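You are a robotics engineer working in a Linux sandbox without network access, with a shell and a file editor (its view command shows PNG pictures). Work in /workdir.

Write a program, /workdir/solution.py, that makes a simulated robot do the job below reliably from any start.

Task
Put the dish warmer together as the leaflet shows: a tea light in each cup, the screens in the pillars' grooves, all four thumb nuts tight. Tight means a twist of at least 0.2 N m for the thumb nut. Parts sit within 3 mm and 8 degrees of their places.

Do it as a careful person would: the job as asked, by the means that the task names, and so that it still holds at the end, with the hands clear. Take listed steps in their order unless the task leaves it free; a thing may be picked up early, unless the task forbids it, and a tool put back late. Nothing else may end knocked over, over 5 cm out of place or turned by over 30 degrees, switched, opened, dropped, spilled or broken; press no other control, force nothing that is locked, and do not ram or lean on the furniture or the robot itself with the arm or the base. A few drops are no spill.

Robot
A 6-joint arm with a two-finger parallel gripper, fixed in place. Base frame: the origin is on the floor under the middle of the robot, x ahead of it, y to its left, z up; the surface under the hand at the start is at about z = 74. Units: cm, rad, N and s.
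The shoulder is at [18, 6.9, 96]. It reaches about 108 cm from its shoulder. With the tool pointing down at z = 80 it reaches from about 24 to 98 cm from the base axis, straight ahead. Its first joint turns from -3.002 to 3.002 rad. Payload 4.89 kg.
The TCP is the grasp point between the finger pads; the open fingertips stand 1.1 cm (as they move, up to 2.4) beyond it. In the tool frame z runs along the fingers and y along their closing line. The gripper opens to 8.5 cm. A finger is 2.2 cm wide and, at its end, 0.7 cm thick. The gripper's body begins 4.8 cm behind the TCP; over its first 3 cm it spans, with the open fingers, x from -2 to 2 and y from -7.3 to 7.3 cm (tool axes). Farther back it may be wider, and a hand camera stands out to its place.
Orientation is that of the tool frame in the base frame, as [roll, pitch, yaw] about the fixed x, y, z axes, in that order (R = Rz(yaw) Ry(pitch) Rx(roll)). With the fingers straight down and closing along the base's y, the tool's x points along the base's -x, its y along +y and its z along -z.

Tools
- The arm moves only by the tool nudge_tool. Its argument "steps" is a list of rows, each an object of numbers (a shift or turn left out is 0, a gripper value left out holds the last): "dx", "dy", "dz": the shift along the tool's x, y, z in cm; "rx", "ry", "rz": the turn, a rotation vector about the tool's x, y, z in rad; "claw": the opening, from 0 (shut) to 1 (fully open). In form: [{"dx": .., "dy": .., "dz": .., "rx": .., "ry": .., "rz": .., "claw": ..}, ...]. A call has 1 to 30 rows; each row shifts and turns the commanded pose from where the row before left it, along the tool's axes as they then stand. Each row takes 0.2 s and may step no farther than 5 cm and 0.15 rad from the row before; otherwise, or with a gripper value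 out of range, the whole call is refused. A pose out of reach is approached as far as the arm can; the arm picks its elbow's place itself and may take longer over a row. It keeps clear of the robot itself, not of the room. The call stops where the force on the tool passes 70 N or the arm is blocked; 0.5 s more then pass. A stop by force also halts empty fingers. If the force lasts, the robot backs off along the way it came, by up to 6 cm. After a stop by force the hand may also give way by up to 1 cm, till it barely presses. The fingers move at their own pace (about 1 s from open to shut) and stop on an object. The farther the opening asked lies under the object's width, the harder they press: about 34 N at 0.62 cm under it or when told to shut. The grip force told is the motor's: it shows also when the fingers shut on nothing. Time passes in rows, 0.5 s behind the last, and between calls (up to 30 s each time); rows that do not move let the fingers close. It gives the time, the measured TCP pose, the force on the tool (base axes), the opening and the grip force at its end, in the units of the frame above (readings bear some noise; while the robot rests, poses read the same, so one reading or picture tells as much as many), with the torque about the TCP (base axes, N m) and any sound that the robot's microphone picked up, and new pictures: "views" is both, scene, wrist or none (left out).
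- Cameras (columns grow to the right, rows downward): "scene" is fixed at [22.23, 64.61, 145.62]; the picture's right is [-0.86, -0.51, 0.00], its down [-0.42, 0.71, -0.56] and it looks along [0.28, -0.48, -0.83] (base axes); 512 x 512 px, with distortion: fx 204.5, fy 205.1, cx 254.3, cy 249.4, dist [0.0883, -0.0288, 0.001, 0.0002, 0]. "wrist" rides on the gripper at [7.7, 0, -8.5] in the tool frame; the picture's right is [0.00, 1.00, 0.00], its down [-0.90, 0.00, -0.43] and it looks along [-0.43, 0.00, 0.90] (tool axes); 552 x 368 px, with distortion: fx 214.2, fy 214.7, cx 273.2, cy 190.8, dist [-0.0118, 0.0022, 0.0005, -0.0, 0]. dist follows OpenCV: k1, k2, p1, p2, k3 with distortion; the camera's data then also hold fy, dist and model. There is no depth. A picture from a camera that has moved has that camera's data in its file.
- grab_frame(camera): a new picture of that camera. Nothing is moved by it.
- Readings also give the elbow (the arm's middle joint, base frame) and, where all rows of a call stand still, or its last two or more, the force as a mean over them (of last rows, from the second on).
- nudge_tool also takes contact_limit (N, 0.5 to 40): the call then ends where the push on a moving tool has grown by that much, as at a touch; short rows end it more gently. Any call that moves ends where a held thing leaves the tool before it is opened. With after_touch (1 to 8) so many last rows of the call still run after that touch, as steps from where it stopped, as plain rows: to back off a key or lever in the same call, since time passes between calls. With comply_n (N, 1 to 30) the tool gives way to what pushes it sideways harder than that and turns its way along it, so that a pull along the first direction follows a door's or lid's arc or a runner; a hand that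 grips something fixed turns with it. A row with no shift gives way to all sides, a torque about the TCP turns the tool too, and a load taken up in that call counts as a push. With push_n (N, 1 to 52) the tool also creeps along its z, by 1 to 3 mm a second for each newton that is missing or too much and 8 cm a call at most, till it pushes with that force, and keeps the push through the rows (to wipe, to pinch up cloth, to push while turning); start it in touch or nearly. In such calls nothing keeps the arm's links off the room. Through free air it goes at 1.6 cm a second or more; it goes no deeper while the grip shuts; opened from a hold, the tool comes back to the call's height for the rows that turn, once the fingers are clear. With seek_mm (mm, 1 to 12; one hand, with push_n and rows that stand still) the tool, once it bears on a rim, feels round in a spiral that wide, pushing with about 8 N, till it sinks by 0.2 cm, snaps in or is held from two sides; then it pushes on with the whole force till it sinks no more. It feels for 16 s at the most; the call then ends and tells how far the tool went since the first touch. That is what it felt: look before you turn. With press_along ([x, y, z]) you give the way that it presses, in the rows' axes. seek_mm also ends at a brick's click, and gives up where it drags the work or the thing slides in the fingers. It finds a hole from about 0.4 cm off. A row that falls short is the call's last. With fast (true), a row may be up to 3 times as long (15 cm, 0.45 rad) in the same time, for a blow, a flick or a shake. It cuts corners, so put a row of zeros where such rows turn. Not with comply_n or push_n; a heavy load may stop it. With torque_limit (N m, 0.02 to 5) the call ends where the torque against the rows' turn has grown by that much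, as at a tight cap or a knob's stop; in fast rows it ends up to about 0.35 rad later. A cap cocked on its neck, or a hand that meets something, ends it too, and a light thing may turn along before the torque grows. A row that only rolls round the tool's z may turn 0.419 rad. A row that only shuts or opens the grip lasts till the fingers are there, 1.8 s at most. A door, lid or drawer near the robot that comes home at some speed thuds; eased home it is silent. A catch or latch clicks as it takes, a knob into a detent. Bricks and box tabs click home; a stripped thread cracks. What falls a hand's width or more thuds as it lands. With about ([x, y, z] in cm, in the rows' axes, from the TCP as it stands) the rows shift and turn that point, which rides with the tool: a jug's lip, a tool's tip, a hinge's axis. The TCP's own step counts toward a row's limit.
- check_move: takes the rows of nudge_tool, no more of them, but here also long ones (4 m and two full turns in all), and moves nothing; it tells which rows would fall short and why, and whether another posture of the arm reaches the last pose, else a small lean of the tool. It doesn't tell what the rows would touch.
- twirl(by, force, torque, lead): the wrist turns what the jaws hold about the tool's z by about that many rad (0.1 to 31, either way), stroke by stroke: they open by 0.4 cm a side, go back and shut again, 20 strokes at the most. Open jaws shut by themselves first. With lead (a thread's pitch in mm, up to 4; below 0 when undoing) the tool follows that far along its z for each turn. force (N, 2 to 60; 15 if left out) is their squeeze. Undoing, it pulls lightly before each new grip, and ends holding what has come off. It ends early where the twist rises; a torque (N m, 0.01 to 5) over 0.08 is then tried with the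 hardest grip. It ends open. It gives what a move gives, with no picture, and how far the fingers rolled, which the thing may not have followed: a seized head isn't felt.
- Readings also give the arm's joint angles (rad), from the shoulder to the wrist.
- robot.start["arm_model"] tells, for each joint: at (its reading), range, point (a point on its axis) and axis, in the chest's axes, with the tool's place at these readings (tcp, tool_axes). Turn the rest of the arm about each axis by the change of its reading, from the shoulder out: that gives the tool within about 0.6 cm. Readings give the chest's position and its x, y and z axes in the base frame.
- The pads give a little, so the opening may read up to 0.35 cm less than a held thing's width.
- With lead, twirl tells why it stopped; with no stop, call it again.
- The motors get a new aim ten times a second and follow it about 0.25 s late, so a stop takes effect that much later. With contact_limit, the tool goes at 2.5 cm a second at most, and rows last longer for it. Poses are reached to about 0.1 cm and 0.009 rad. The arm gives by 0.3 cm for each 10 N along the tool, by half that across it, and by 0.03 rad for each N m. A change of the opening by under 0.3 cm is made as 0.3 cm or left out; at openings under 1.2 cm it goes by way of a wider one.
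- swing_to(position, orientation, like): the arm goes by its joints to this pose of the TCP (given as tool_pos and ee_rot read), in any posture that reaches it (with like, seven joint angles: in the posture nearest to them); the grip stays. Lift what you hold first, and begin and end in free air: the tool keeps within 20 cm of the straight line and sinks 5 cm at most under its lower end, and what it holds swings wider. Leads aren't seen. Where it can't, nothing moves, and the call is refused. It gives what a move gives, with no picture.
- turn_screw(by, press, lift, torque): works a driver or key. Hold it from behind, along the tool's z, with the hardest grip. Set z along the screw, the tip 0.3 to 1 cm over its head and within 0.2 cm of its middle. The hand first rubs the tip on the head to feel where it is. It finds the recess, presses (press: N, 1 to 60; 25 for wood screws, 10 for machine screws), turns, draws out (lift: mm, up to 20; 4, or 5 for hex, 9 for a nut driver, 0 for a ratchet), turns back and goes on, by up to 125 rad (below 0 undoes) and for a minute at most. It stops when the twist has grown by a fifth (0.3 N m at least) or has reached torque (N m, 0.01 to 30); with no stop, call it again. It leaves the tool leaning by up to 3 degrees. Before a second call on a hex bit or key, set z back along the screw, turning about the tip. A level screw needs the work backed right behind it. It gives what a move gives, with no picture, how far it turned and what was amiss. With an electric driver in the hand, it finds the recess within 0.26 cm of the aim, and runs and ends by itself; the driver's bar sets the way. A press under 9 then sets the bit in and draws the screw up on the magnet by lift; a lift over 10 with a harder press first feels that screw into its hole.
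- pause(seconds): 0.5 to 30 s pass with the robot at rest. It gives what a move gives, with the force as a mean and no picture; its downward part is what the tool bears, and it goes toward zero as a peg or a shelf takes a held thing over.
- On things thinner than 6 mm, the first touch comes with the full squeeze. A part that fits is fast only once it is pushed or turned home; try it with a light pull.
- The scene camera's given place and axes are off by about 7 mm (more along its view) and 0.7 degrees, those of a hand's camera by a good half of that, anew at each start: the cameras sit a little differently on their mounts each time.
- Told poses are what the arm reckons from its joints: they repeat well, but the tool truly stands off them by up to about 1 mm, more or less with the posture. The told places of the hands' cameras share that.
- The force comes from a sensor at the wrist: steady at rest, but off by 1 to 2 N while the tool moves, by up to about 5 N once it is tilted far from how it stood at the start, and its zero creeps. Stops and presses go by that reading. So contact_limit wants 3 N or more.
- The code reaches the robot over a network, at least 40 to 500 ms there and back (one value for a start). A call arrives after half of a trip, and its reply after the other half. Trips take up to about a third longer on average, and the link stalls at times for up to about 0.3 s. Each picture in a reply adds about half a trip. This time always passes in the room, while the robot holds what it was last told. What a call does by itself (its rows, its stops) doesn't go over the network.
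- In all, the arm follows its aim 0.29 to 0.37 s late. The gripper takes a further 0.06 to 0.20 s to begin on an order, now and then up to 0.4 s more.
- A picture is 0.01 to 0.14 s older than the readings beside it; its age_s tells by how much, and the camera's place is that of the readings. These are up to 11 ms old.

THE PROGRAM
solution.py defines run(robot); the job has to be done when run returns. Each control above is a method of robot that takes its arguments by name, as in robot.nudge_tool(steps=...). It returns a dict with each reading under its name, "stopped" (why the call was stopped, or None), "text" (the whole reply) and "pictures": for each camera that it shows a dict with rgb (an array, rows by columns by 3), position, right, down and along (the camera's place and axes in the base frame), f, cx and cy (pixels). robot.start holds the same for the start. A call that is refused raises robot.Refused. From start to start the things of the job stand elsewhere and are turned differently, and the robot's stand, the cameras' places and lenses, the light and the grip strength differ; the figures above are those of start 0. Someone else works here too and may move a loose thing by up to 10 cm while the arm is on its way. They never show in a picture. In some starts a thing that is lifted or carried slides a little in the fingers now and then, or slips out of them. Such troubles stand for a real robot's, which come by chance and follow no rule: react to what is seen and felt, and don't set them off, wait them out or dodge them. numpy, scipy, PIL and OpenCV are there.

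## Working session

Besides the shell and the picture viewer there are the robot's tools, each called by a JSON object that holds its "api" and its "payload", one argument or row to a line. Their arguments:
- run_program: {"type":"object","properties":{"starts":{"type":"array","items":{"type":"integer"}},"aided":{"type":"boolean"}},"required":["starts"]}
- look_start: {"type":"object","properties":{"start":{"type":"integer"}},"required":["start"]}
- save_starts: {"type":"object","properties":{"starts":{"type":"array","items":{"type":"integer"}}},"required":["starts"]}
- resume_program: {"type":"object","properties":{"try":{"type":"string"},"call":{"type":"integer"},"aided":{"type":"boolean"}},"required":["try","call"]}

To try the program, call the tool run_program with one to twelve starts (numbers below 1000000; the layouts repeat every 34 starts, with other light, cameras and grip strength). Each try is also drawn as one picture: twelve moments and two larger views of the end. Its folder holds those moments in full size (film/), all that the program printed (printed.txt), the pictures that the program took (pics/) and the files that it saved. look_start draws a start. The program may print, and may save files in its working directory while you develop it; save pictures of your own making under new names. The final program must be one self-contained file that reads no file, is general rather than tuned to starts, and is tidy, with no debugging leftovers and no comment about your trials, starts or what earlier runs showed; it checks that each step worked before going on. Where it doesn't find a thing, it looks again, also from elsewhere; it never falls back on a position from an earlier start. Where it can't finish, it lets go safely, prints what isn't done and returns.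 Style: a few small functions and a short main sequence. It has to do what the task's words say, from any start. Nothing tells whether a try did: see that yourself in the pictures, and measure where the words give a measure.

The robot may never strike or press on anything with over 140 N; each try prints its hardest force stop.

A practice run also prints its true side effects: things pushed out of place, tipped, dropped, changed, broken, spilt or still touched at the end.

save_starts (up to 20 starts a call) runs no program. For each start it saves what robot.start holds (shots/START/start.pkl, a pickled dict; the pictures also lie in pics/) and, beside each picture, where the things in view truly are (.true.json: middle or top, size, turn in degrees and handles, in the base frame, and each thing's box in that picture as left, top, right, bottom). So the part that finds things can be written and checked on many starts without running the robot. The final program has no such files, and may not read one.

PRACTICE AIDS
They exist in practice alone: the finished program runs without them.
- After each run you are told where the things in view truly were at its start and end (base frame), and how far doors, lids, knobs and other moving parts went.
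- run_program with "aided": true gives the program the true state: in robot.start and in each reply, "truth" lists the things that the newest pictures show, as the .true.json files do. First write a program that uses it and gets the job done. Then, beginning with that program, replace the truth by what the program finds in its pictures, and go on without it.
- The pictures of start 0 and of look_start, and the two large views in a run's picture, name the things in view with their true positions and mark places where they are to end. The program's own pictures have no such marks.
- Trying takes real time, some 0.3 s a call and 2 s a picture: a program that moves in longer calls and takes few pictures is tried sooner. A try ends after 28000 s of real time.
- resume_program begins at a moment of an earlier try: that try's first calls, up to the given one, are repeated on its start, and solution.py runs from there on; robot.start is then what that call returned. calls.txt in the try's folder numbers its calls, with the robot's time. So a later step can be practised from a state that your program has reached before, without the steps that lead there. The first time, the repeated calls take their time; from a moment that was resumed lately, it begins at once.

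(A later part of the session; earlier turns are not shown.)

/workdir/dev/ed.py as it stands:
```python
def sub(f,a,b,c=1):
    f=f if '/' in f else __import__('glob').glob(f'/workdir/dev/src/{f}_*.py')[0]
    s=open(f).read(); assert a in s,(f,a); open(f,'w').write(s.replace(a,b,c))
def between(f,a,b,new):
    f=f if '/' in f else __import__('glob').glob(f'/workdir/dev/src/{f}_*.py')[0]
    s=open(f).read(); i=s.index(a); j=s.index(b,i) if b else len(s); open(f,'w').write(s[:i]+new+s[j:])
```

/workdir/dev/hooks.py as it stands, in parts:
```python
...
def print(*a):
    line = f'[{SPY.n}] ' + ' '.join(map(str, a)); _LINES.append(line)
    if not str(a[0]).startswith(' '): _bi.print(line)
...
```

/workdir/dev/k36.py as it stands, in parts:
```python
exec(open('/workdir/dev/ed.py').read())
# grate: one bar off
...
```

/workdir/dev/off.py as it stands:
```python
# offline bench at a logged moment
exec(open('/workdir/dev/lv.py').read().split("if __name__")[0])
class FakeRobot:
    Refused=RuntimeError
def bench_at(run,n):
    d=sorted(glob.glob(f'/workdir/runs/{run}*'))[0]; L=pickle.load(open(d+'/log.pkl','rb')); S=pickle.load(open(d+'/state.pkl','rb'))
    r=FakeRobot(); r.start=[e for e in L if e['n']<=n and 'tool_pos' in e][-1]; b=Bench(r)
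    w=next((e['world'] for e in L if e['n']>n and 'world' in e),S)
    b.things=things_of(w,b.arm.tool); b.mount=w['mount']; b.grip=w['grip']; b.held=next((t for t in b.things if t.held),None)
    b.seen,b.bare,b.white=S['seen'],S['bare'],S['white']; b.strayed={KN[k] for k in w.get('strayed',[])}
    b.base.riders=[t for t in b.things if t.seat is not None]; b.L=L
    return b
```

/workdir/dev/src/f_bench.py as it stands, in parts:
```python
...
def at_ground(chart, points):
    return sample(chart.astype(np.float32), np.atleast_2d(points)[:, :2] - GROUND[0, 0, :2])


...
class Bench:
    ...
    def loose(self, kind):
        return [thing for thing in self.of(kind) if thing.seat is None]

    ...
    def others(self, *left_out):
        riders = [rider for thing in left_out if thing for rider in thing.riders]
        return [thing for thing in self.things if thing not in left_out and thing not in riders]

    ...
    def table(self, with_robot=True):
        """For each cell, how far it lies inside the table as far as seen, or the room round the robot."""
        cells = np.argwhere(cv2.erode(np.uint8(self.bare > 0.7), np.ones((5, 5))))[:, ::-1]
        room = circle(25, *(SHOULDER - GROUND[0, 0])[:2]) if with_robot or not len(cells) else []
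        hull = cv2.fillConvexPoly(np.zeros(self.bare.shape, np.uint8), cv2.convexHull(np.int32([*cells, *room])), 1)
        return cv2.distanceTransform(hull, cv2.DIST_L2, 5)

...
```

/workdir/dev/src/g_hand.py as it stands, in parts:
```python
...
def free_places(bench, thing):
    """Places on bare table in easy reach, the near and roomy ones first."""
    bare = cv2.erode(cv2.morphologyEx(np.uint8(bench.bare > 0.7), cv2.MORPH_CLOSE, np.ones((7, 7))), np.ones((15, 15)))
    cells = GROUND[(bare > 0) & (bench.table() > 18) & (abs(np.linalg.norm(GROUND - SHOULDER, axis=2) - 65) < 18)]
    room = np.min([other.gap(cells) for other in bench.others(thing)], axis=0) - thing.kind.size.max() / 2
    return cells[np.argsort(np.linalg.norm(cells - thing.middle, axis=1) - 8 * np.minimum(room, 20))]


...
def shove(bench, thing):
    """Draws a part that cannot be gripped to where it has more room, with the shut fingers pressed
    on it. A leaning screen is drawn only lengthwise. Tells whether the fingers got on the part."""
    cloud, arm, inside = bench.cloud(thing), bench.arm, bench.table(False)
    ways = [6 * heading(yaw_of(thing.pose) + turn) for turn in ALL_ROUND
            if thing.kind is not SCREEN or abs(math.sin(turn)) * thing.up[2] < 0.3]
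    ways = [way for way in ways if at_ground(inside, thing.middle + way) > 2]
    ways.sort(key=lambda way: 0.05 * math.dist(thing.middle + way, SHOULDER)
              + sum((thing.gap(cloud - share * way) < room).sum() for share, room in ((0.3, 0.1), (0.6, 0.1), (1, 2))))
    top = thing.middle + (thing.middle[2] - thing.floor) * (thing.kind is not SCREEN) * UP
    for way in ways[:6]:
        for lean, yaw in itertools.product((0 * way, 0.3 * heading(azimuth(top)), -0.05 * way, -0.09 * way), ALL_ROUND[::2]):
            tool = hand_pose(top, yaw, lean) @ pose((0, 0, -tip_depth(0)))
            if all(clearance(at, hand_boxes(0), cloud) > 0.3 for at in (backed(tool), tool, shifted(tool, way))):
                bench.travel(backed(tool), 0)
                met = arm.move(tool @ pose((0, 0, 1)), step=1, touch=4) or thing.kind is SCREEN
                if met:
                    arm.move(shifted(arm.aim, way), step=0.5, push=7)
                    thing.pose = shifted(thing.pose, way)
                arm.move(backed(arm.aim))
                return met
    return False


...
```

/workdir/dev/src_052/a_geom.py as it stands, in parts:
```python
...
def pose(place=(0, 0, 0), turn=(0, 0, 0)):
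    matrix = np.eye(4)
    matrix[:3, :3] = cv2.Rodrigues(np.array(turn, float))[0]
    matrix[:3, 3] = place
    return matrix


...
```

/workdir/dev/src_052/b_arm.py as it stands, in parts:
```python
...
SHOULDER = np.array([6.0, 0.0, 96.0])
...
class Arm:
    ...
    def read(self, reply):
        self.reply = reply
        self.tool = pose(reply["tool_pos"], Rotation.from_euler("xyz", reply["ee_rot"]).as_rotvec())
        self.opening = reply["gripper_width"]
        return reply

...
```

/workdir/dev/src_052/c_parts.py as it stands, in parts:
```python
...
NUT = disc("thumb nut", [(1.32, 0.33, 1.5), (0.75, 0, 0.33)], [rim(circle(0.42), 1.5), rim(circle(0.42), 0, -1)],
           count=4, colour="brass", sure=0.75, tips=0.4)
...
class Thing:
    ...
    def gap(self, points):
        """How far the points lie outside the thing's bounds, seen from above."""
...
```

View /workdir/dev/out/a.jpg

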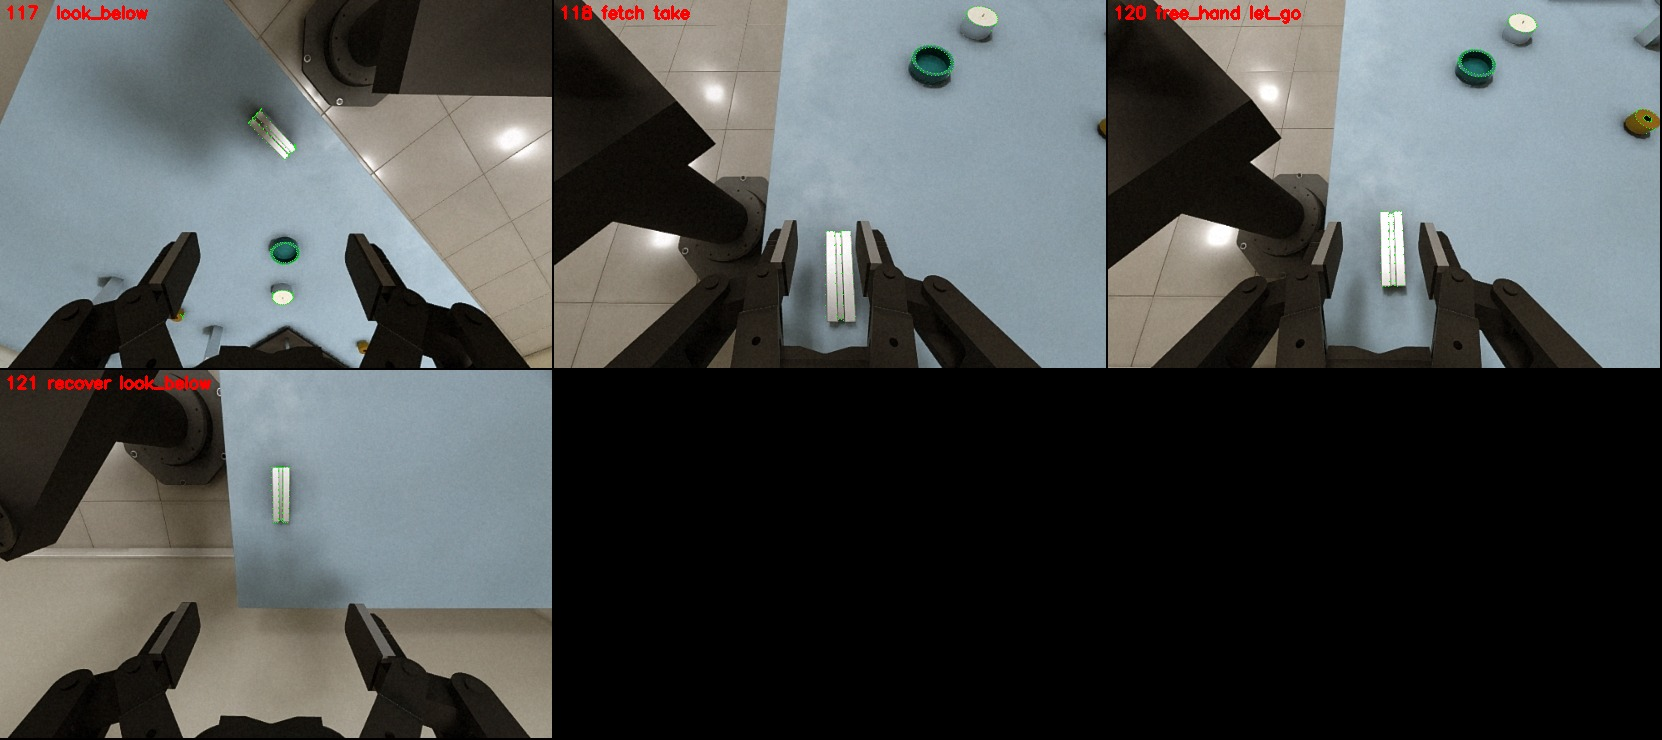

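```bash
cd /workdir; grep -h DROP runs/0[234]*/printed.txt | grep -v test | cut -c1-170 | tail -50; grep -l "left the tool" runs/04[4-6]*/printed.txt | wc -l;  grep -c "left the tool" runs/028*/printed.txt runs/04[4-6]*/printed.txt | grep -v ':0'
```

```text
[463] DROP thumb nut ['install', 'put_nut', 'bring'] tool [65.2 -8.  86.5] from [65.2 -8.1] on base [-32.3 -10.2  12.5] [([70.5, -11.4, 74.7], 0), ([37.2, -5.9, 74.7], 0)
[504] DROP thumb nut ['install', 'put_nut', 'bring'] tool [47.  -6.8 85.9] from [47.1 -6.9] on base [-34.3   7.9  11.9] [([40.3, 14.0, 74.7], 180), ([68.0, 36.0, 82.6], 0
[63] DROP candle cup ['install', 'put_cup', 'bring', 'bring'] tool [ 53.1 -17.1  81. ] from [ 64.4 -54.9] on base [6.7 0.  7. ] [([53.1, -17.0, 76.0], 0), ([59.3, -19.5, 
[29] DROP candle cup bring tool [63.2  9.8 89.7] from [65.8 -1.4] on base [-15.1  -5.3  15.7] [([62.6, 9.6, 75.4], 163)]
[72] DROP candle cup bring tool [59.2 24.4 85.8] from [85.4  4.8] on base [-1.5  1.3 11.8] [([59.4, 24.9, 76.5], 0)]
[202] DROP tea light bring tool [59.6 19.5 85.9] from [42.4  0.9] on base [-6.1 -0.3 11.9] [([59.3, 19.3, 77.3], 28)]
[225] DROP tea light bring tool [61.4 27.6 86.1] from [ 53.6 -14.6] on base [ 2.2 -0.5 12.1] [([64.3, 24.0, 76.8], 27)]
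[33] DROP candle cup bring tool [ 72.2 -31.3  82.3] from [ 40.3 -31.7] on base [-6.1 -1.2  8.3] [([72.2, -31.4, 76.5], 0)]
[170] DROP candle cup bring tool [ 80.4 -22.8  81.4] from [ 47.2 -15. ] on base [ 5.7 -1.   7.4] [([80.4, -22.2, 76.4], 12)]
[208] DROP tea light bring tool [ 70.9 -30.9  82.3] from [ 55.2 -34.5] on base [-6.8  0.   8.3] [([70.9, -31.0, 76.6], 0)]
[228] DROP tea light bring tool [ 77.5 -26.8  82.9] from [ 74.  -44.4] on base [ 0.8 -1.7  8.9] [([77.4, -26.7, 77.6], 0)]
[457] DROP grooved pillar bring tool [ 79.9 -14.   91.3] from [ 34.7 -38. ] on base [11.5  5.5 17.3] [([79.7, -14.4, 78.3], 0)]
[476] DROP grooved pillar bring tool [ 87.4 -22.   91.4] from [ 62.7 -45.3] on base [11.2 -5.4 17.4] [([85.1, -19.6, 76.2], 90)]
[67] DROP candle cup bring tool [ 59.4 -19.4  84.2] from [ 37.7 -62. ] on base [-0.  -0.1 10.2] [([59.4, -19.5, 76.0], 0)]
[86] DROP candle cup bring tool [ 53.1 -17.1  81.1] from [ 64.4 -54.9] on base [6.7 0.1 7.1] [([53.0, -16.9, 76.0], 0)]
[101] DROP tea light bring tool [ 27.4 -36.4  88. ] from [ 27.3 -36.5] on base [23.5 27.5 14. ] [([30.2, -38.0, 74.9], 0)]
[118] DROP tea light bring tool [ 65.7 -22.   82.8] from [ 30.2 -38.1] on base [-6.8 -0.   8.8] [([65.8, -22.1, 76.6], 0)]
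[153] DROP tea light bring tool [ 53.  -17.   82.3] from [ 75.1 -32.2] on base [6.8 0.  8.3] [([53.0, -16.9, 76.6], 0)]
[209] DROP grooved pillar bring tool [ 67.9 -28.8  91.3] from [ 75.8 -43.3] on base [-11.4   5.5  17.3] [([67.7, -28.8, 78.3], 0)]
[241] DROP grooved pillar bring tool [ 72.  -18.7  91.5] from [ 16.  -48.9] on base [-11.5  -5.5  17.5] [([71.8, -18.6, 78.3], 0)]
[348] DROP thumb nut bring tool [ 46.8 -20.4  88.5] from [ 44.  -46.2] on base [11.4  5.5 14.5] [([60.8, -47.1, 74.7], 0)]
[360] DROP thumb nut bring tool [ 47.  -20.5  87.8] from [ 46.6 -20.4] on base [11.1  5.4 13.8] [([60.8, -47.1, 74.7], 0)]
[423] DROP thumb nut bring tool [ 40.2 -54.   87.9] from [ 40.1 -54. ] on base [ 4.7 39.3 13.9] [([47.6, -52.0, 74.7], 0)]
[1017] DROP thumb nut bring tool [ 45.1 -68.9  86.4] from [ 45.1 -69. ] on base [-5.5 51.2 12.3] [([44.5, -68.8, 84.3], 17)]
[1434] DROP thumb nut put_down tool [ 31.3 -67.6  81.4] from [ 32.3 -68. ] on base [ 7.8 55.2  7.4] [([29.6, -76.9, 74.7], 180)]
[138] DROP grooved pillar bring tool [ 71.3 -40.5  82.7] from [ 71.4 -40.4] on base [ -8.2 -12.2   8.7] []
[200] DROP wind screen bring tool [ 82.  -12.6  83.3] from [ 83.4 -14. ] on base [19.  -0.1  9.3] []
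[218] DROP wind screen bring tool [ 82.  -12.5  83.5] from [ 83.4 -13.9] on base [19.1  0.   9.5] []
[180] DROP grooved pillar bring tool [ 40.9 -26.1  90.7] from [ 40.9 -26.1] on base [-24.8  28.9  16.7] []
[258] DROP top grate bring tool [58.2 67.6 88. ] from [58.1 67.6] on base [39.6  4.6 14. ] []
[14] DROP wind screen truth tool [ 88.9 -19.7  83.2] from [ 90.5 -21.1] on base [ 15.1 -17.3   9.2] [([90.5, -21.2, 76.9], 0)]
[40] DROP wind screen truth tool [ 74.  -27.2  94.7] from [ 90.3 -21.4] on base [ 2.7 -6.  20.7] [([75.3, -31.8, 75.0], 106)]
[14] DROP wind screen truth tool [ 89.  -19.8  83.2] from [ 90.5 -21.1] on base [ 15.  -17.3   9.2] [([90.5, -21.1, 76.9], 0)]
[40] DROP wind screen truth tool [ 74.  -27.2  94.6] from [ 90.5 -21.1] on base [ 2.7 -6.  20.6] [([73.2, -29.9, 77.5], 0)]
[70] DROP candle cup bring tool [ 71.8 -41.9  87.8] from [ 71.8 -41.9] on base [ -6.  -15.1  13.8] [([71.0, -42.0, 74.8], 0)]
[352] DROP wind screen put_down tool [ 65.8 -21.2  85.7] from [ 77.4 -20.2] on base [-6.6 -0.9 11.7] [([56.9, -18.3, 77.6], 90)]
[60] DROP candle cup put_down tool [ 46.2 -76.   88. ] from [ 48.8 -81. ] on base [-40.3  22.7  14. ] []
[350] DROP thumb nut bring tool [ 45.3 -60.8  87.8] from [ 45.3 -60.9] on base [-25.9  25.2  13.8] []
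[185] DROP wind screen bring tool [ 85.6 -16.2  90.7] from [ 87.  -17.6] on base [18.9  0.5 16.7] []
[291] DROP thumb nut bring tool [ 57.3 -18.5  87.8] from [ 57.3 -18.6] on base [-2.7 18.8 13.8] []
[281] DROP top grate bring tool [90.5 22.7 79.9] from [90.4 22.8] on base [36.8 22.9  5.9] []
[246] DROP top grate bring tool [63.  63.9 80. ] from [63.  63.9] on base [-12.4 -36.9   6. ] []
[349] DROP thumb nut put_down tool [38.6 13.3 88.7] from [38.1 13.9] on base [10.9 14.2 14.7] []
[361] DROP thumb nut put_down tool [ 57.4 -44.9  88.1] from [ 69.1 -43.8] on base [-11.4  -5.6  14.1] []
[275] DROP top grate drag tool [87.4  7.2 77. ] from [110.6   1.9] on base [33.   7.6  3. ] []
[132] DROP grooved pillar bring tool [ 34.6 -38.1  82.9] from [ 34.6 -38.1] on base [-37.5  20.5   8.9] []
[324] DROP thumb nut bring tool [ 47.  -50.6  79.8] from [ 47.1 -50.7] on base [-37.4   2.9   5.8] []
[148] DROP grooved pillar bring tool [ 56.  -32.   93.6] from [ 46.7 -63. ] on base [-1.4 12.9 19.6] []
[161] DROP grooved pillar bring tool [ 55.1 -34.7  82.8] from [ 55.4 -34.4] on base [-1.6 15.7  8.8] []
[147] DROP grooved pillar bring tool [ 53.6 -52.2  90.7] from [ 53.6 -52.2] on base [-27.9   4.1  16.7] []
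10
runs/028_start50/printed.txt:3
runs/028_start53/printed.txt:1
runs/028_start56/printed.txt:1
runs/044_start58/printed.txt:2
runs/044_start60/printed.txt:2
runs/044_start64/printed.txt:1
runs/044_start65/printed.txt:2
runs/044_start66/printed.txt:1
runs/045_start67/printed.txt:1
runs/045_start70/printed.txt:2
runs/046_start80/printed.txt:3
runs/046_start82/printed.txt:1
runs/046_start83/printed.txt:2
```

```bash
cd /workdir; python - <<'E'
exec(open('/workdir/dev/ed.py').read())
sub('g','''    ways = [way for way in ways if at_ground(inside, thing.middle + way) > 2]
    ways.sort(key=lambda way: 0.05 * math.dist(thing.middle + way, SHOULDER)
''','''    ways = [way for way in ways if at_ground(inside, thing.middle + way) > 3]
    ways.sort(key=lambda way: 0.05 * abs(math.dist(thing.middle + way, SHOULDER) - 65)
''')
sub('g','tool @ pose((0, 0, 1)), step=1, touch=4) or','tool @ pose((0, 0, 1.4)), step=1, touch=4) or')
sub('g','''    """Places on bare table in easy reach, the near and roomy ones first."""''','''    """Places on bare table in easy reach; first those that are near, roomy and far from its edge."""''')
sub('g','''    return cells[np.argsort(np.linalg.norm(cells - thing.middle, axis=1) - 8 * np.minimum(room, 20))]''','''    inside = np.minimum(at_ground(bench.table(False), cells), 25)
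    return cells[np.argsort(np.linalg.norm(cells - thing.middle, axis=1) - 8 * np.minimum(room, 20) - 4 * inside)]''')
E
cat > dev/t_free.py <<'E'
exec(open('/workdir/dev/off.py').read())
for d in sorted(glob.glob('/workdir/runs/04[45]_start*')):
    out=[]
    for n in (40,200,300):
        b=bench_at(d.split('/')[-1],n); t=b.loose(NUT)[0]; p=free_places(b,t)[0]
        out.append(f"room {min(o.gap(p) for o in b.others(t)):.0f} edge {at_ground(b.table(False),p)[0]:.0f} way {np.linalg.norm(p-t.middle):.0f}")
    print(d[-11:],' | '.join(out))
E
python dev/t_free.py;  timeout 400 python dev/t_mock.py 4 60 1.0 | grep -v ' ok ' | cut -c1-200
```

```text
044_start57 room 22 edge 20 way 23 | room 22 edge 27 way 1 | room 22 edge 27 way 1
044_start58 room 12 edge 27 way 10 | room 20 edge 25 way 17 | room 22 edge 28 way 9
044_start59 room 16 edge 18 way 27 | room 21 edge 25 way 5 | room 22 edge 25 way 4
044_start60 room 21 edge 8 way 14 | room 22 edge 27 way 48 | room 22 edge 27 way 38
044_start61 room 19 edge 18 way 5 | room 21 edge 20 way 12 | room 30 edge 25 way 3
044_start62 room 21 edge 8 way 16 | room 22 edge 27 way 47 | room 22 edge 27 way 47
044_start63 room 21 edge 18 way 48 | room 21 edge 11 way 19 | room 22 edge 18 way 35
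044_start64 room 16 edge 17 way 16 | room 21 edge 22 way 18 | room 21 edge 22 way 18
044_start65 room 20 edge 19 way 29 | room 21 edge 38 way 9 | room 22 edge 36 way 32
044_start66 room 21 edge 8 way 17 | room 21 edge 28 way 46 | room 24 edge 25 way 1
045_start67 room 21 edge 12 way 20 | room 20 edge 17 way 5 | room 20 edge 17 way 5
045_start68 room 20 edge 12 way 18 | room 21 edge 18 way 47 | room 22 edge 30 way 25
045_start69 room 21 edge 20 way 32 | room 21 edge 25 way 23 | room 22 edge 25 way 23
045_start70 room 21 edge 8 way 15 | room 21 edge 8 way 14 | room 21 edge 13 way 32
045_start71 room 9 edge 28 way 24 | room 22 edge 12 way 48 | room 21 edge 16 way 44
045_start72 room 22 edge 18 way 42 | room 21 edge 20 way 40 | room 21 edge 20 way 40
045_start73 room 16 edge 18 way 10 | room 21 edge 21 way 7 | room 21 edge 20 way 32
045_start74 room 15 edge 18 way 10 | room 21 edge 25 way 5 | room 21 edge 25 way 5
045_start91 room 13 edge 17 way 13 | room 22 edge 27 way 1 | room 22 edge 27 way 1
045_start96 room 21 edge 16 way 29 | room 21 edge 25 way 13 | room 22 edge 27 way 23
22 045_start73 pillar up [0. 0. 1.] by thumb nut 0.37 r 107 ['shove False'] no pillar was found 0
42 044_start58 thumb nut up [1.  0.1 0. ] by base 0.22 r 94 ['shove False'] no thumb nut was found 1
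57 044_start58 thumb nut up [-0.9 -0.4  0. ] by base 0.82 r 93 ['shove False'] no thumb nut was found 1
[((False, 1), 3), ((True, 1), 11), ((True, 2), 17), ((True, 3), 22), ((True, 4), 6)]
```

```bash
cd /workdir; python - <<'E'
exec(open('/workdir/dev/ed.py').read())
sub('g','cells), 25)','cells), 18)'); sub('g','- 4 * inside)','- 3 * inside)')
E
python dev/t_free.py | head -8; cat dev/src/*.py > solution.py; python -c "import solution"; rm -rf __pycache__; cp -r dev/src dev/src_054
```

```text
044_start57 room 22 edge 18 way 22 | room 22 edge 27 way 1 | room 22 edge 27 way 1
044_start58 room 14 edge 18 way 18 | room 21 edge 19 way 20 | room 22 edge 28 way 9
044_start59 room 16 edge 18 way 27 | room 22 edge 21 way 1 | room 26 edge 21 way 1
044_start60 room 21 edge 8 way 14 | room 21 edge 8 way 14 | room 22 edge 27 way 38
044_start61 room 19 edge 18 way 5 | room 22 edge 18 way 11 | room 31 edge 22 way 1
044_start62 room 21 edge 8 way 16 | room 21 edge 8 way 15 | room 21 edge 8 way 15
044_start63 room 21 edge 8 way 12 | room 21 edge 8 way 11 | room 22 edge 18 way 35
044_start64 room 16 edge 17 way 16 | room 21 edge 20 way 18 | room 21 edge 20 way 18
```

{"api": "run_program", "payload": {
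  "starts": [85,86,87,88,89,90,92,93,94,95]
}}

```text
start 85: the program ran to its end; ended at 1901 s after 410 calls; force stops 0; side effects: none; picture: runs/054_start85/film.png
truly, at the start (base frame, cm): warmer base middle [68.1, -13.4, 78.5], turned 132.0 degrees; candle cup middle [43.4, -46.2, 74.7], turned 113.0 degrees; tea light middle [62.1, -55.8, 74.9], turned 162.0 degrees; candle cup middle [31.4, -48.7, 74.7], turned 105.0 degrees; tea light middle [50.7, -15.8, 74.9], turned -71.0 degrees; candle cup middle [47.5, -61.8, 74.7], turned -70.0 degrees; tea light middle [73.0, -64.8, 74.9], turned -110.0 degrees; grooved pillar middle [54.2, -31.7, 77.1], turned -150.0 degrees; grooved pillar middle [76.4, -30.9, 77.1], turned 76.0 degrees; grooved pillar middle [30.4, -37.1, 77.1], turned -160.0 degrees; grooved pillar middle [31.5, -26.1, 77.1], turned 35.0 degrees; wind screen middle [90.5, -7.0, 76.9], turned -45.0 degrees; wind screen middle [87.0, -10.6, 76.9], turned -45.0 degrees; top grate middle [104.3, 10.1, 75.1], turned -85.0 degrees; thumb nut middle [53.2, -22.8, 74.7], turned -100.0 degrees; thumb nut middle [53.9, -46.9, 74.7], turned 16.0 degrees
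truly, at the end (base frame, cm): warmer base middle [68.1, -13.4, 78.5], turned 132.0 degrees; candle cup middle [68.1, -13.4, 75.9], turned 109.0 degrees; tea light middle [68.0, -13.5, 76.6], turned 158.0 degrees; candle cup middle [72.6, -18.5, 75.9], turned 155.0 degrees; tea light middle [72.7, -18.4, 76.6], turned -119.0 degrees; grooved pillar middle [71.5, -25.3, 78.3], turned 132.0 degrees; grooved pillar middle [79.6, -18.0, 78.3], turned 132.0 degrees; grooved pillar middle [64.7, -1.5, 78.3], turned -48.0 degrees; grooved pillar middle [56.6, -8.8, 78.3], turned -48.0 degrees; wind screen middle [64.1, -17.1, 77.5], turned -48.0 degrees; wind screen middle [72.2, -9.8, 77.5], turned -48.0 degrees; top grate middle [68.2, -13.4, 82.5], turned -48.0 degrees; thumb nut middle [56.3, -8.5, 82.6], turned 119.0 degrees; thumb nut middle [71.7, -25.7, 82.6], turned -91.0 degrees; thumb nut middle [79.9, -18.3, 82.6], turned -47.0 degrees; thumb nut middle [64.5, -1.2, 82.6], turned 62.0 degrees
Trouble: the fingers shut to 0.0 cm on the cup.
Trouble: stopped in row 1: the held thing left the tool; the commanded pose is now the measured one.
Trouble: stopped in row 2: the held thing left the tool; the commanded pose is now the measured one.
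Trouble: stopped in row 2: the held thing left the tool; the commanded pose is now the measured one.
Trouble: stopped in row 7: the held thing left the tool; the commanded pose is now the measured one.
The dish warmer is put together.

start 86: the program ran to its end; ended at 1119 s after 551 calls; force stops 0; side effects: none; picture: runs/054_start86/film.png
truly, at the start (base frame, cm): warmer base middle [79.8, -27.5, 78.5], turned -160.0 degrees; candle cup middle [69.1, -45.5, 74.7], turned 154.0 degrees; tea light middle [62.9, -53.8, 74.9], turned 139.0 degrees; candle cup middle [34.4, -36.6, 74.7], turned -153.0 degrees; tea light middle [59.9, -39.9, 74.9], turned 35.0 degrees; candle cup middle [39.3, -47.3, 74.7], turned 79.0 degrees; tea light middle [46.6, -26.0, 74.9], turned -27.0 degrees; grooved pillar middle [62.4, -69.9, 77.1], turned -58.0 degrees; grooved pillar middle [56.8, -26.4, 77.1], turned 174.0 degrees; grooved pillar middle [49.3, -51.8, 77.1], turned -59.0 degrees; grooved pillar middle [46.8, -45.7, 77.1], turned 125.0 degrees; wind screen middle [94.0, -10.6, 76.9], turned -45.0 degrees; wind screen middle [90.5, -14.1, 76.9], turned -45.0 degrees; top grate middle [111.6, -3.9, 75.1], turned -24.0 degrees; thumb nut middle [68.2, -16.2, 74.7], turned 113.0 degrees; thumb nut middle [63.1, -13.7, 74.7], turned 28.0 degrees
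truly, at the end (base frame, cm): warmer base middle [78.2, -26.6, 78.5], turned -161.0 degrees; candle cup middle [84.6, -24.5, 75.9], turned -112.0 degrees; tea light middle [84.6, -24.6, 76.6], turned -115.0 degrees; candle cup middle [71.8, -29.0, 75.9], turned 76.0 degrees; tea light middle [78.1, -26.6, 76.6], turned 100.0 degrees; candle cup middle [78.1, -26.6, 75.9], turned 166.0 degrees; tea light middle [71.9, -29.0, 76.6], turned -114.0 degrees; grooved pillar middle [62.4, -69.9, 77.1], turned -58.0 degrees; grooved pillar middle [56.8, -26.4, 77.1], turned 174.0 degrees; grooved pillar middle [49.3, -51.8, 77.1], turned -59.0 degrees; grooved pillar middle [46.8, -45.7, 77.1], turned 125.0 degrees; wind screen middle [94.0, -10.6, 76.9], turned -45.0 degrees; wind screen middle [90.5, -14.1, 76.9], turned -45.0 degrees; top grate middle [111.6, -3.9, 75.1], turned -24.0 degrees; thumb nut middle [68.2, -16.2, 74.7], turned 113.0 degrees; thumb nut middle [63.1, -13.7, 74.7], turned 28.0 degrees
Not in place: 1 x grate, 2 x screen, 4 x thumb nut, 4 x pillar

start 87: the program ran to its end; ended at 1503 s after 399 calls; force stops 0; side effects: none; picture: runs/054_start87/film.png
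truly, at the start (base frame, cm): warmer base middle [78.9, -27.7, 78.5], turned -133.0 degrees; candle cup middle [61.7, -39.6, 74.7], turned -151.0 degrees; tea light middle [86.3, -43.2, 74.9], turned -64.0 degrees; candle cup middle [47.8, -21.7, 74.7], turned 134.0 degrees; tea light middle [53.1, -67.0, 74.9], turned 32.0 degrees; candle cup middle [71.0, -59.5, 74.7], turned 51.0 degrees; tea light middle [65.8, -45.0, 74.9], turned 40.0 degrees; grooved pillar middle [79.1, -57.2, 77.1], turned 87.0 degrees; grooved pillar middle [56.5, -21.7, 77.1], turned 152.0 degrees; grooved pillar middle [58.9, -45.9, 77.1], turned -164.0 degrees; grooved pillar middle [64.2, -61.9, 77.1], turned 83.0 degrees; wind screen middle [97.6, -14.1, 76.9], turned -45.0 degrees; wind screen middle [94.0, -17.7, 76.9], turned -45.0 degrees; top grate middle [112.1, 2.2, 75.1], turned 155.0 degrees; thumb nut middle [77.6, -45.0, 74.7], turned -32.0 degrees; thumb nut middle [71.9, -47.1, 74.7], turned 115.0 degrees
truly, at the end (base frame, cm): warmer base middle [78.9, -27.7, 78.5], turned -133.0 degrees; candle cup middle [78.8, -27.7, 75.9], turned -74.0 degrees; candle cup middle [74.2, -32.7, 75.9], turned 1.0 degrees; tea light middle [78.8, -27.7, 76.6], turned 93.0 degrees; tea light middle [74.2, -32.7, 76.6], turned -70.0 degrees; grooved pillar middle [75.3, -39.7, 78.3], turned 46.0 degrees; grooved pillar middle [82.4, -15.9, 78.3], turned -133.0 degrees; grooved pillar middle [90.5, -23.4, 78.3], turned -133.0 degrees; grooved pillar middle [67.2, -32.2, 78.3], turned 47.0 degrees; wind screen middle [74.8, -24.0, 77.5], turned 47.0 degrees; wind screen middle [83.0, -31.5, 77.5], turned 47.0 degrees; top grate middle [78.8, -27.7, 82.5], turned 47.0 degrees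; thumb nut middle [75.0, -39.9, 82.6], turned 104.0 degrees; thumb nut middle [67.0, -32.4, 82.6], turned -93.0 degrees; thumb nut middle [90.7, -23.1, 82.6], turned 41.0 degrees; thumb nut middle [82.7, -15.6, 82.6], turned 50.0 degrees
The dish warmer is put together.

start 88: the program ran to its end; ended at 1885 s after 562 calls; force stops 0; side effects: none; picture: runs/054_start88/film.png
truly, at the start (base frame, cm): warmer base middle [63.7, -28.4, 78.5], turned -135.0 degrees; candle cup middle [38.5, -19.1, 74.7], turned -77.0 degrees; tea light middle [44.1, -43.4, 74.9], turned 48.0 degrees; candle cup middle [53.4, -15.4, 74.7], turned 0.0 degrees; tea light middle [45.8, -24.0, 74.9], turned 148.0 degrees; candle cup middle [34.1, -26.4, 74.7], turned 158.0 degrees; tea light middle [36.7, -69.3, 74.9], turned -51.0 degrees; grooved pillar middle [56.1, -55.9, 77.1], turned 6.0 degrees; grooved pillar middle [73.2, -42.5, 77.1], turned -101.0 degrees; grooved pillar middle [58.8, -46.7, 77.1], turned 146.0 degrees; grooved pillar middle [67.1, -47.9, 77.1], turned -49.0 degrees; wind screen middle [83.4, -14.1, 76.9], turned -45.0 degrees; wind screen middle [79.9, -17.7, 76.9], turned -45.0 degrees; top grate middle [95.5, -5.0, 75.1], turned -40.0 degrees; thumb nut middle [37.6, -48.4, 74.7], turned -14.0 degrees; thumb nut middle [51.2, -44.8, 74.7], turned 67.0 degrees
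truly, at the end (base frame, cm): warmer base middle [63.7, -28.4, 78.5], turned -135.0 degrees; candle cup middle [58.9, -33.2, 75.9], turned 163.0 degrees; tea light middle [63.6, -28.4, 76.6], turned 77.0 degrees; tea light middle [58.9, -33.1, 76.6], turned 54.0 degrees; candle cup middle [63.6, -28.4, 75.9], turned -127.0 degrees; grooved pillar middle [75.4, -24.5, 78.3], turned -133.0 degrees; grooved pillar middle [59.7, -40.1, 78.3], turned 47.0 degrees; grooved pillar middle [67.8, -16.6, 78.3], turned -136.0 degrees; grooved pillar middle [52.0, -32.4, 78.3], turned 47.0 degrees; wind screen middle [59.9, -24.5, 77.5], turned 45.0 degrees; wind screen middle [67.6, -32.3, 77.5], turned 45.0 degrees; top grate middle [63.8, -28.4, 82.5], turned -135.0 degrees; thumb nut middle [68.0, -16.4, 82.6], turned 58.0 degrees; thumb nut middle [51.7, -32.6, 82.6], turned 49.0 degrees; thumb nut middle [59.4, -40.4, 82.6], turned 31.0 degrees; thumb nut middle [75.7, -24.2, 82.6], turned 79.0 degrees
Trouble: the screen does not go into its grooves.
Trouble: stopped in row 2: the held thing left the tool; the commanded pose is now the measured one.
Trouble: the fingers shut to 0.0 cm on the screen.
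Trouble: the fingers shut to 0.0 cm on the screen.
Trouble: the fingers shut to 0.0 cm on the screen.
Trouble: the looks at the screen do not agree.
Trouble: the fingers shut to 0.0 cm on the screen.
The dish warmer is put together.

start 89: the program ran to its end; ended at 1369 s after 377 calls; force stops 0; side effects: none; picture: runs/054_start89/film.png
truly, at the start (base frame, cm): warmer base middle [84.7, 25.6, 78.5], turned 91.0 degrees; candle cup middle [68.1, 20.2, 74.7], turned 84.0 degrees; tea light middle [59.0, 15.1, 74.9], turned 62.0 degrees; candle cup middle [103.9, 5.2, 74.7], turned 44.0 degrees; tea light middle [108.6, -14.9, 74.9], turned -3.0 degrees; candle cup middle [79.4, -16.4, 74.7], turned -120.0 degrees; tea light middle [90.4, -22.8, 74.9], turned 80.0 degrees; grooved pillar middle [63.4, 30.2, 77.1], turned -33.0 degrees; grooved pillar middle [74.5, -4.5, 77.1], turned -174.0 degrees; grooved pillar middle [90.9, 0.7, 77.1], turned -104.0 degrees; grooved pillar middle [54.4, -10.5, 77.1], turned -56.0 degrees; wind screen middle [84.0, 49.0, 76.9], turned 0.0 degrees; wind screen middle [84.0, 44.0, 76.9], turned 0.0 degrees; top grate middle [74.2, 67.3, 75.1], turned -139.0 degrees; thumb nut middle [92.2, 7.9, 74.7], turned -39.0 degrees; thumb nut middle [85.9, 5.3, 74.7], turned -144.0 degrees
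truly, at the end (base frame, cm): warmer base middle [82.0, 24.6, 78.5], turned 91.0 degrees; candle cup middle [82.2, 17.9, 75.9], turned -49.0 degrees; tea light middle [82.2, 17.8, 76.6], turned -26.0 degrees; candle cup middle [81.9, 24.6, 75.9], turned -45.0 degrees; tea light middle [81.8, 24.6, 76.6], turned 110.0 degrees; grooved pillar middle [87.3, 35.8, 78.3], turned -89.0 degrees; grooved pillar middle [76.8, 13.4, 78.3], turned 88.0 degrees; grooved pillar middle [87.7, 13.6, 78.3], turned 90.0 degrees; grooved pillar middle [76.4, 35.6, 78.3], turned -88.0 degrees; wind screen middle [76.7, 24.6, 77.5], turned 91.0 degrees; wind screen middle [87.5, 24.8, 77.5], turned 91.0 degrees; top grate middle [82.0, 24.7, 82.5], turned 91.0 degrees; thumb nut middle [87.7, 13.2, 82.6], turned -29.0 degrees; thumb nut middle [87.3, 36.2, 82.6], turned -126.0 degrees; thumb nut middle [76.3, 36.0, 82.6], turned 129.0 degrees; thumb nut middle [76.7, 13.0, 82.6], turned 139.0 degrees
Trouble: the tea light is not where it was seen.
The dish warmer is put together.

start 90: the program ran to its end; ended at 1464 s after 370 calls; force stops 0; side effects: none; picture: runs/054_start90/film.png
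truly, at the start (base frame, cm): warmer base middle [61.6, 27.9, 78.5], turned -92.0 degrees; candle cup middle [74.1, 26.1, 74.7], turned -10.0 degrees; tea light middle [64.6, -8.5, 74.9], turned -107.0 degrees; candle cup middle [43.7, 1.7, 74.7], turned 106.0 degrees; tea light middle [57.9, -14.6, 74.9], turned 40.0 degrees; candle cup middle [55.8, -2.6, 74.7], turned 112.0 degrees; tea light middle [74.5, -11.4, 74.9], turned 92.0 degrees; grooved pillar middle [73.1, 4.3, 77.1], turned -91.0 degrees; grooved pillar middle [55.4, 6.7, 77.1], turned -8.0 degrees; grooved pillar middle [66.1, 6.7, 77.1], turned 106.0 degrees; grooved pillar middle [68.6, -20.7, 77.1], turned 178.0 degrees; wind screen middle [64.0, 49.0, 76.9], turned 0.0 degrees; wind screen middle [64.0, 44.0, 76.9], turned 0.0 degrees; top grate middle [61.9, 72.4, 75.1], turned 19.0 degrees; thumb nut middle [41.4, -6.8, 74.7], turned 125.0 degrees; thumb nut middle [41.9, 12.1, 74.7], turned 18.0 degrees
truly, at the end (base frame, cm): warmer base middle [61.6, 27.9, 78.5], turned -92.0 degrees; tea light middle [61.4, 27.8, 76.6], turned -50.0 degrees; candle cup middle [61.3, 21.1, 75.9], turned 0.0 degrees; tea light middle [61.2, 21.0, 76.6], turned -23.0 degrees; candle cup middle [61.5, 27.8, 75.9], turned -160.0 degrees; grooved pillar middle [66.7, 16.6, 78.3], turned 87.0 degrees; grooved pillar middle [56.4, 39.3, 78.3], turned -92.0 degrees; grooved pillar middle [55.7, 17.0, 78.3], turned 88.0 degrees; wind screen middle [56.1, 28.1, 77.5], turned 88.0 degrees; wind screen middle [67.1, 27.8, 77.5], turned 88.0 degrees; top grate middle [61.6, 27.8, 82.5], turned -92.0 degrees; thumb nut middle [66.7, 16.2, 82.6], turned 76.0 degrees; thumb nut middle [56.4, 39.6, 82.6], turned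 59.0 degrees; thumb nut middle [55.7, 16.6, 82.6], turned 80.0 degrees; leaflet middle [93.0, 26.4, 87.3], turned -87.0 degrees
Trouble: stopped in row 2: the held thing left the tool; the commanded pose is now the measured one.
The dish warmer is put together.

start 92: the program ran to its end; ended at 1461 s after 395 calls; force stops 0; side effects: none; picture: runs/054_start92/film.png
truly, at the start (base frame, cm): warmer base middle [76.5, -40.9, 78.5], turned 79.0 degrees; candle cup middle [46.9, -35.1, 74.7], turned 131.0 degrees; tea light middle [66.4, -24.6, 74.9], turned -127.0 degrees; candle cup middle [48.9, -80.9, 74.7], turned -119.0 degrees; tea light middle [28.3, -46.0, 74.9], turned 173.0 degrees; candle cup middle [57.7, -62.1, 74.7], turned 72.0 degrees; tea light middle [74.3, -74.6, 74.9], turned -173.0 degrees; grooved pillar middle [53.2, -25.1, 77.1], turned -20.0 degrees; grooved pillar middle [71.3, -66.8, 77.1], turned 85.0 degrees; grooved pillar middle [51.2, -41.4, 77.1], turned 152.0 degrees; grooved pillar middle [41.9, -64.9, 77.1], turned -127.0 degrees; wind screen middle [90.5, -21.2, 76.9], turned -45.0 degrees; wind screen middle [87.0, -24.7, 76.9], turned -45.0 degrees; top grate middle [105.0, -11.6, 75.1], turned 170.0 degrees; thumb nut middle [60.7, -28.2, 74.7], turned 55.0 degrees; thumb nut middle [51.7, -74.2, 74.7], turned 172.0 degrees
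truly, at the end (base frame, cm): warmer base middle [74.9, -40.2, 78.5], turned 79.0 degrees; candle cup middle [73.7, -46.9, 75.9], turned 45.0 degrees; tea light middle [74.8, -40.1, 76.6], turned -151.0 degrees; tea light middle [73.8, -46.8, 76.6], turned 119.0 degrees; candle cup middle [74.9, -40.1, 75.9], turned 65.0 degrees; tea light middle [76.3, -33.7, 76.6], turned -154.0 degrees; grooved pillar middle [71.7, -28.2, 78.3], turned -99.0 degrees; grooved pillar middle [82.4, -30.2, 78.3], turned -100.0 degrees; grooved pillar middle [67.5, -50.0, 78.3], turned 77.0 degrees; wind screen middle [69.7, -39.2, 77.5], turned -101.0 degrees; wind screen middle [80.4, -41.3, 77.5], turned -101.0 degrees; top grate middle [75.0, -40.2, 82.5], turned -101.0 degrees; thumb nut middle [71.7, -27.8, 82.6], turned -148.0 degrees; thumb nut middle [67.4, -50.4, 82.6], turned 68.0 degrees; thumb nut middle [78.2, -52.5, 82.6], turned -26.0 degrees; thumb nut middle [82.5, -29.9, 82.6], turned 76.0 degrees
The dish warmer is put together.

start 93: the program ran to its end; ended at 1485 s after 345 calls; force stops 0; side effects: none; picture: runs/054_start93/film.png
truly, at the start (base frame, cm): warmer base middle [65.1, -29.7, 78.5], turned -135.0 degrees; candle cup middle [60.1, -11.2, 74.7], turned 0.0 degrees; tea light middle [31.7, -64.1, 74.9], turned 32.0 degrees; candle cup middle [43.0, -59.5, 74.7], turned -11.0 degrees; tea light middle [79.0, -33.4, 74.9], turned -116.0 degrees; candle cup middle [47.3, -19.1, 74.7], turned -34.0 degrees; tea light middle [29.0, -37.7, 74.9], turned -113.0 degrees; grooved pillar middle [58.0, -62.2, 77.1], turned 52.0 degrees; grooved pillar middle [57.7, -70.1, 77.1], turned 93.0 degrees; grooved pillar middle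 [35.9, -52.5, 77.1], turned 23.0 degrees; grooved pillar middle [43.7, -39.0, 77.1], turned 135.0 degrees; wind screen middle [83.4, -14.1, 76.9], turned -45.0 degrees; wind screen middle [79.9, -17.6, 76.9], turned -45.0 degrees; top grate middle [96.4, -2.0, 75.1], turned 152.0 degrees; thumb nut middle [46.3, -45.6, 74.7], turned 94.0 degrees; thumb nut middle [52.9, -42.4, 74.7], turned -86.0 degrees
truly, at the end (base frame, cm): warmer base middle [65.1, -29.7, 78.5], turned -135.0 degrees; candle cup middle [65.0, -29.7, 75.9], turned 45.0 degrees; tea light middle [60.4, -34.4, 76.6], turned -27.0 degrees; tea light middle [65.0, -29.7, 76.6], turned -117.0 degrees; candle cup middle [60.3, -34.4, 75.9], turned -169.0 degrees; grooved pillar middle [53.3, -33.6, 78.3], turned 45.0 degrees; wind screen middle [61.2, -25.9, 77.5], turned 44.0 degrees; top grate middle [65.1, -29.7, 82.5], turned 45.0 degrees; thumb nut middle [60.8, -41.7, 82.6], turned -168.0 degrees; thumb nut middle [53.0, -33.9, 82.6], turned -4.0 degrees; leaflet middle [91.5, -46.5, 87.3], turned -124.0 degrees
Trouble: the tea light is not where it was seen.
The dish warmer is put together.

start 94: the program ran to its end; ended at 1669 s after 451 calls; force stops 0; side effects: none; picture: runs/054_start94/film.png
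truly, at the start (base frame, cm): warmer base middle [72.5, -29.9, 78.5], turned -135.0 degrees; candle cup middle [62.7, -69.0, 74.7], turned 59.0 degrees; tea light middle [52.6, -55.8, 74.9], turned 177.0 degrees; candle cup middle [31.2, -55.5, 74.7], turned -178.0 degrees; tea light middle [70.2, -52.0, 74.9], turned -130.0 degrees; candle cup middle [43.6, -23.4, 74.7], turned 78.0 degrees; tea light middle [54.8, -38.8, 74.9], turned 41.0 degrees; grooved pillar middle [48.5, -64.7, 77.1], turned -86.0 degrees; grooved pillar middle [87.0, -36.4, 77.1], turned -8.0 degrees; grooved pillar middle [43.6, -53.3, 77.1], turned 103.0 degrees; grooved pillar middle [43.4, -69.4, 77.1], turned 3.0 degrees; wind screen middle [90.5, -14.1, 76.9], turned -45.0 degrees; wind screen middle [87.0, -17.6, 76.9], turned -45.0 degrees; top grate middle [105.8, -6.4, 75.1], turned 148.0 degrees; thumb nut middle [80.9, -40.5, 74.7], turned -158.0 degrees; thumb nut middle [57.2, -18.6, 74.7], turned 62.0 degrees
truly, at the end (base frame, cm): warmer base middle [72.5, -29.9, 78.5], turned -135.0 degrees; tea light middle [72.4, -29.9, 76.6], turned -138.0 degrees; candle cup middle [72.4, -29.9, 75.9], turned -85.0 degrees; candle cup middle [67.7, -34.8, 75.9], turned -57.0 degrees; tea light middle [67.7, -34.9, 76.6], turned -79.0 degrees; grooved pillar middle [68.4, -41.7, 78.3], turned 45.0 degrees; grooved pillar middle [60.8, -33.9, 78.3], turned 45.0 degrees; wind screen middle [68.6, -26.0, 77.5], turned 45.0 degrees; top grate middle [72.6, -29.9, 82.5], turned 45.0 degrees; thumb nut middle [60.5, -34.1, 82.6], turned -84.0 degrees; thumb nut middle [68.2, -41.9, 82.6], turned 122.0 degrees; leaflet middle [98.7, -47.4, 87.3], turned -134.0 degrees
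Trouble: stopped in row 1: the held thing left the tool; the commanded pose is now the measured one.
Trouble: stopped in row 4: the held thing left the tool; the commanded pose is now the measured one.
Trouble: stopped in row 3: the held thing left the tool; the commanded pose is now the measured one.
Trouble: the looks at the thumb nut do not agree.
Trouble: the looks at the thumb nut do not agree.
Trouble: the looks at the thumb nut do not agree.
The dish warmer is put together.

start 95: the program ran to its end; ended at 1429 s after 353 calls; force stops 0; side effects: none; picture: runs/054_start95/film.png
truly, at the start (base frame, cm): warmer base middle [74.5, -19.8, 78.5], turned -28.0 degrees; candle cup middle [59.5, -30.6, 74.7], turned -152.0 degrees; tea light middle [32.5, -29.8, 74.9], turned -13.0 degrees; candle cup middle [53.8, -55.2, 74.7], turned 143.0 degrees; tea light middle [41.3, -21.8, 74.9], turned -92.0 degrees; candle cup middle [38.4, -45.1, 74.7], turned 138.0 degrees; tea light middle [58.8, -49.5, 74.9], turned -34.0 degrees; grooved pillar middle [64.6, -51.4, 77.1], turned -27.0 degrees; grooved pillar middle [40.9, -35.6, 77.1], turned 173.0 degrees; grooved pillar middle [74.4, -46.6, 77.1], turned 92.0 degrees; grooved pillar middle [70.7, -40.7, 77.1], turned -107.0 degrees; wind screen middle [90.5, -7.0, 76.9], turned -45.0 degrees; wind screen middle [87.0, -10.6, 76.9], turned -45.0 degrees; top grate middle [104.3, 13.1, 75.1], turned 151.0 degrees; thumb nut middle [47.8, -41.1, 74.7], turned -80.0 degrees; thumb nut middle [66.8, -35.0, 74.7], turned -72.0 degrees
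truly, at the end (base frame, cm): warmer base middle [74.5, -19.8, 78.5], turned -28.0 degrees; candle cup middle [74.4, -19.8, 75.9], turned -179.0 degrees; tea light middle [80.4, -22.9, 76.6], turned -12.0 degrees; candle cup middle [68.4, -16.6, 75.9], turned 115.0 degrees; tea light middle [74.4, -19.8, 76.6], turned -107.0 degrees; candle cup middle [80.4, -23.0, 75.9], turned -174.0 degrees; tea light middle [68.5, -16.7, 76.6], turned 142.0 degrees; grooved pillar middle [81.8, -29.9, 78.3], turned 152.0 degrees; grooved pillar middle [62.0, -19.4, 78.3], turned -28.0 degrees; grooved pillar middle [86.9, -20.1, 78.3], turned 151.0 degrees; grooved pillar middle [67.2, -9.7, 78.3], turned -26.0 degrees; wind screen middle [71.9, -24.7, 77.5], turned -28.0 degrees; wind screen middle [77.1, -14.8, 77.5], turned -28.0 degrees; top grate middle [74.6, -19.8, 82.5], turned 152.0 degrees; thumb nut middle [66.9, -9.6, 82.6], turned 33.0 degrees; thumb nut middle [82.1, -30.0, 82.6], turned -148.0 degrees
The dish warmer is put together.
```

```bash
cd /workdir; cmp solution.py <(cat dev/src/*.py) && echo same; ls runs/054_start93/film; cat dev/t_end.py; python - <<'E'
import cv2,numpy as np
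ims=[]
for s in (85,87,88,89,90,92,93,94,95):
    im=cv2.imread(f'/workdir/runs/054_start{s}/film.png'); h,w=im.shape[:2]
    c=im[600:,w//2:].copy(); cv2.putText(c,str(s),(5,25),0,0.9,(0,0,255),2); ims.append(c)
print([i.shape for i in ims])
cv2.imwrite('/workdir/dev/out/a.jpg',np.vstack([np.hstack(ims[i:i+3]) for i in (0,3,6)]))
E
```

```text
same
00_0s.png
01_56s.png
02_98s.png
03_159s.png
04_224s.png
05_312s.png
06_436s.png
07_602s.png
08_857s.png
09_1103s.png
10_1305s.png
11_1485s.png
import glob,pickle,sys,re,os,numpy as np
for d in sorted(sum((glob.glob(f'/workdir/runs/{r}_*') for r in sys.argv[1:]),[])):
    L=pickle.load(open(d+'/log.pkl','rb'))
    tw=[e for e in L if e['call']=='twirl']
    print(os.path.basename(d),[(e['kw']['torque'],(re.search(r'rolled[^.;]*?([\d.]+) rad',e['text']) or [0,'?'])[1],(e['stopped'] or '')[:14],round(abs(e['ft_torque'][2]),2)) for e in tw],'maxF',round(max(np.linalg.norm(e['contact_force']) for e in L if 'contact_force' in e)))
print(tw[-1]['text'][:700])
[(400, 640, 3), (400, 640, 3), (400, 640, 3), (400, 640, 3), (400, 640, 3), (400, 640, 3), (400, 640, 3), (400, 640, 3), (400, 640, 3)]
```

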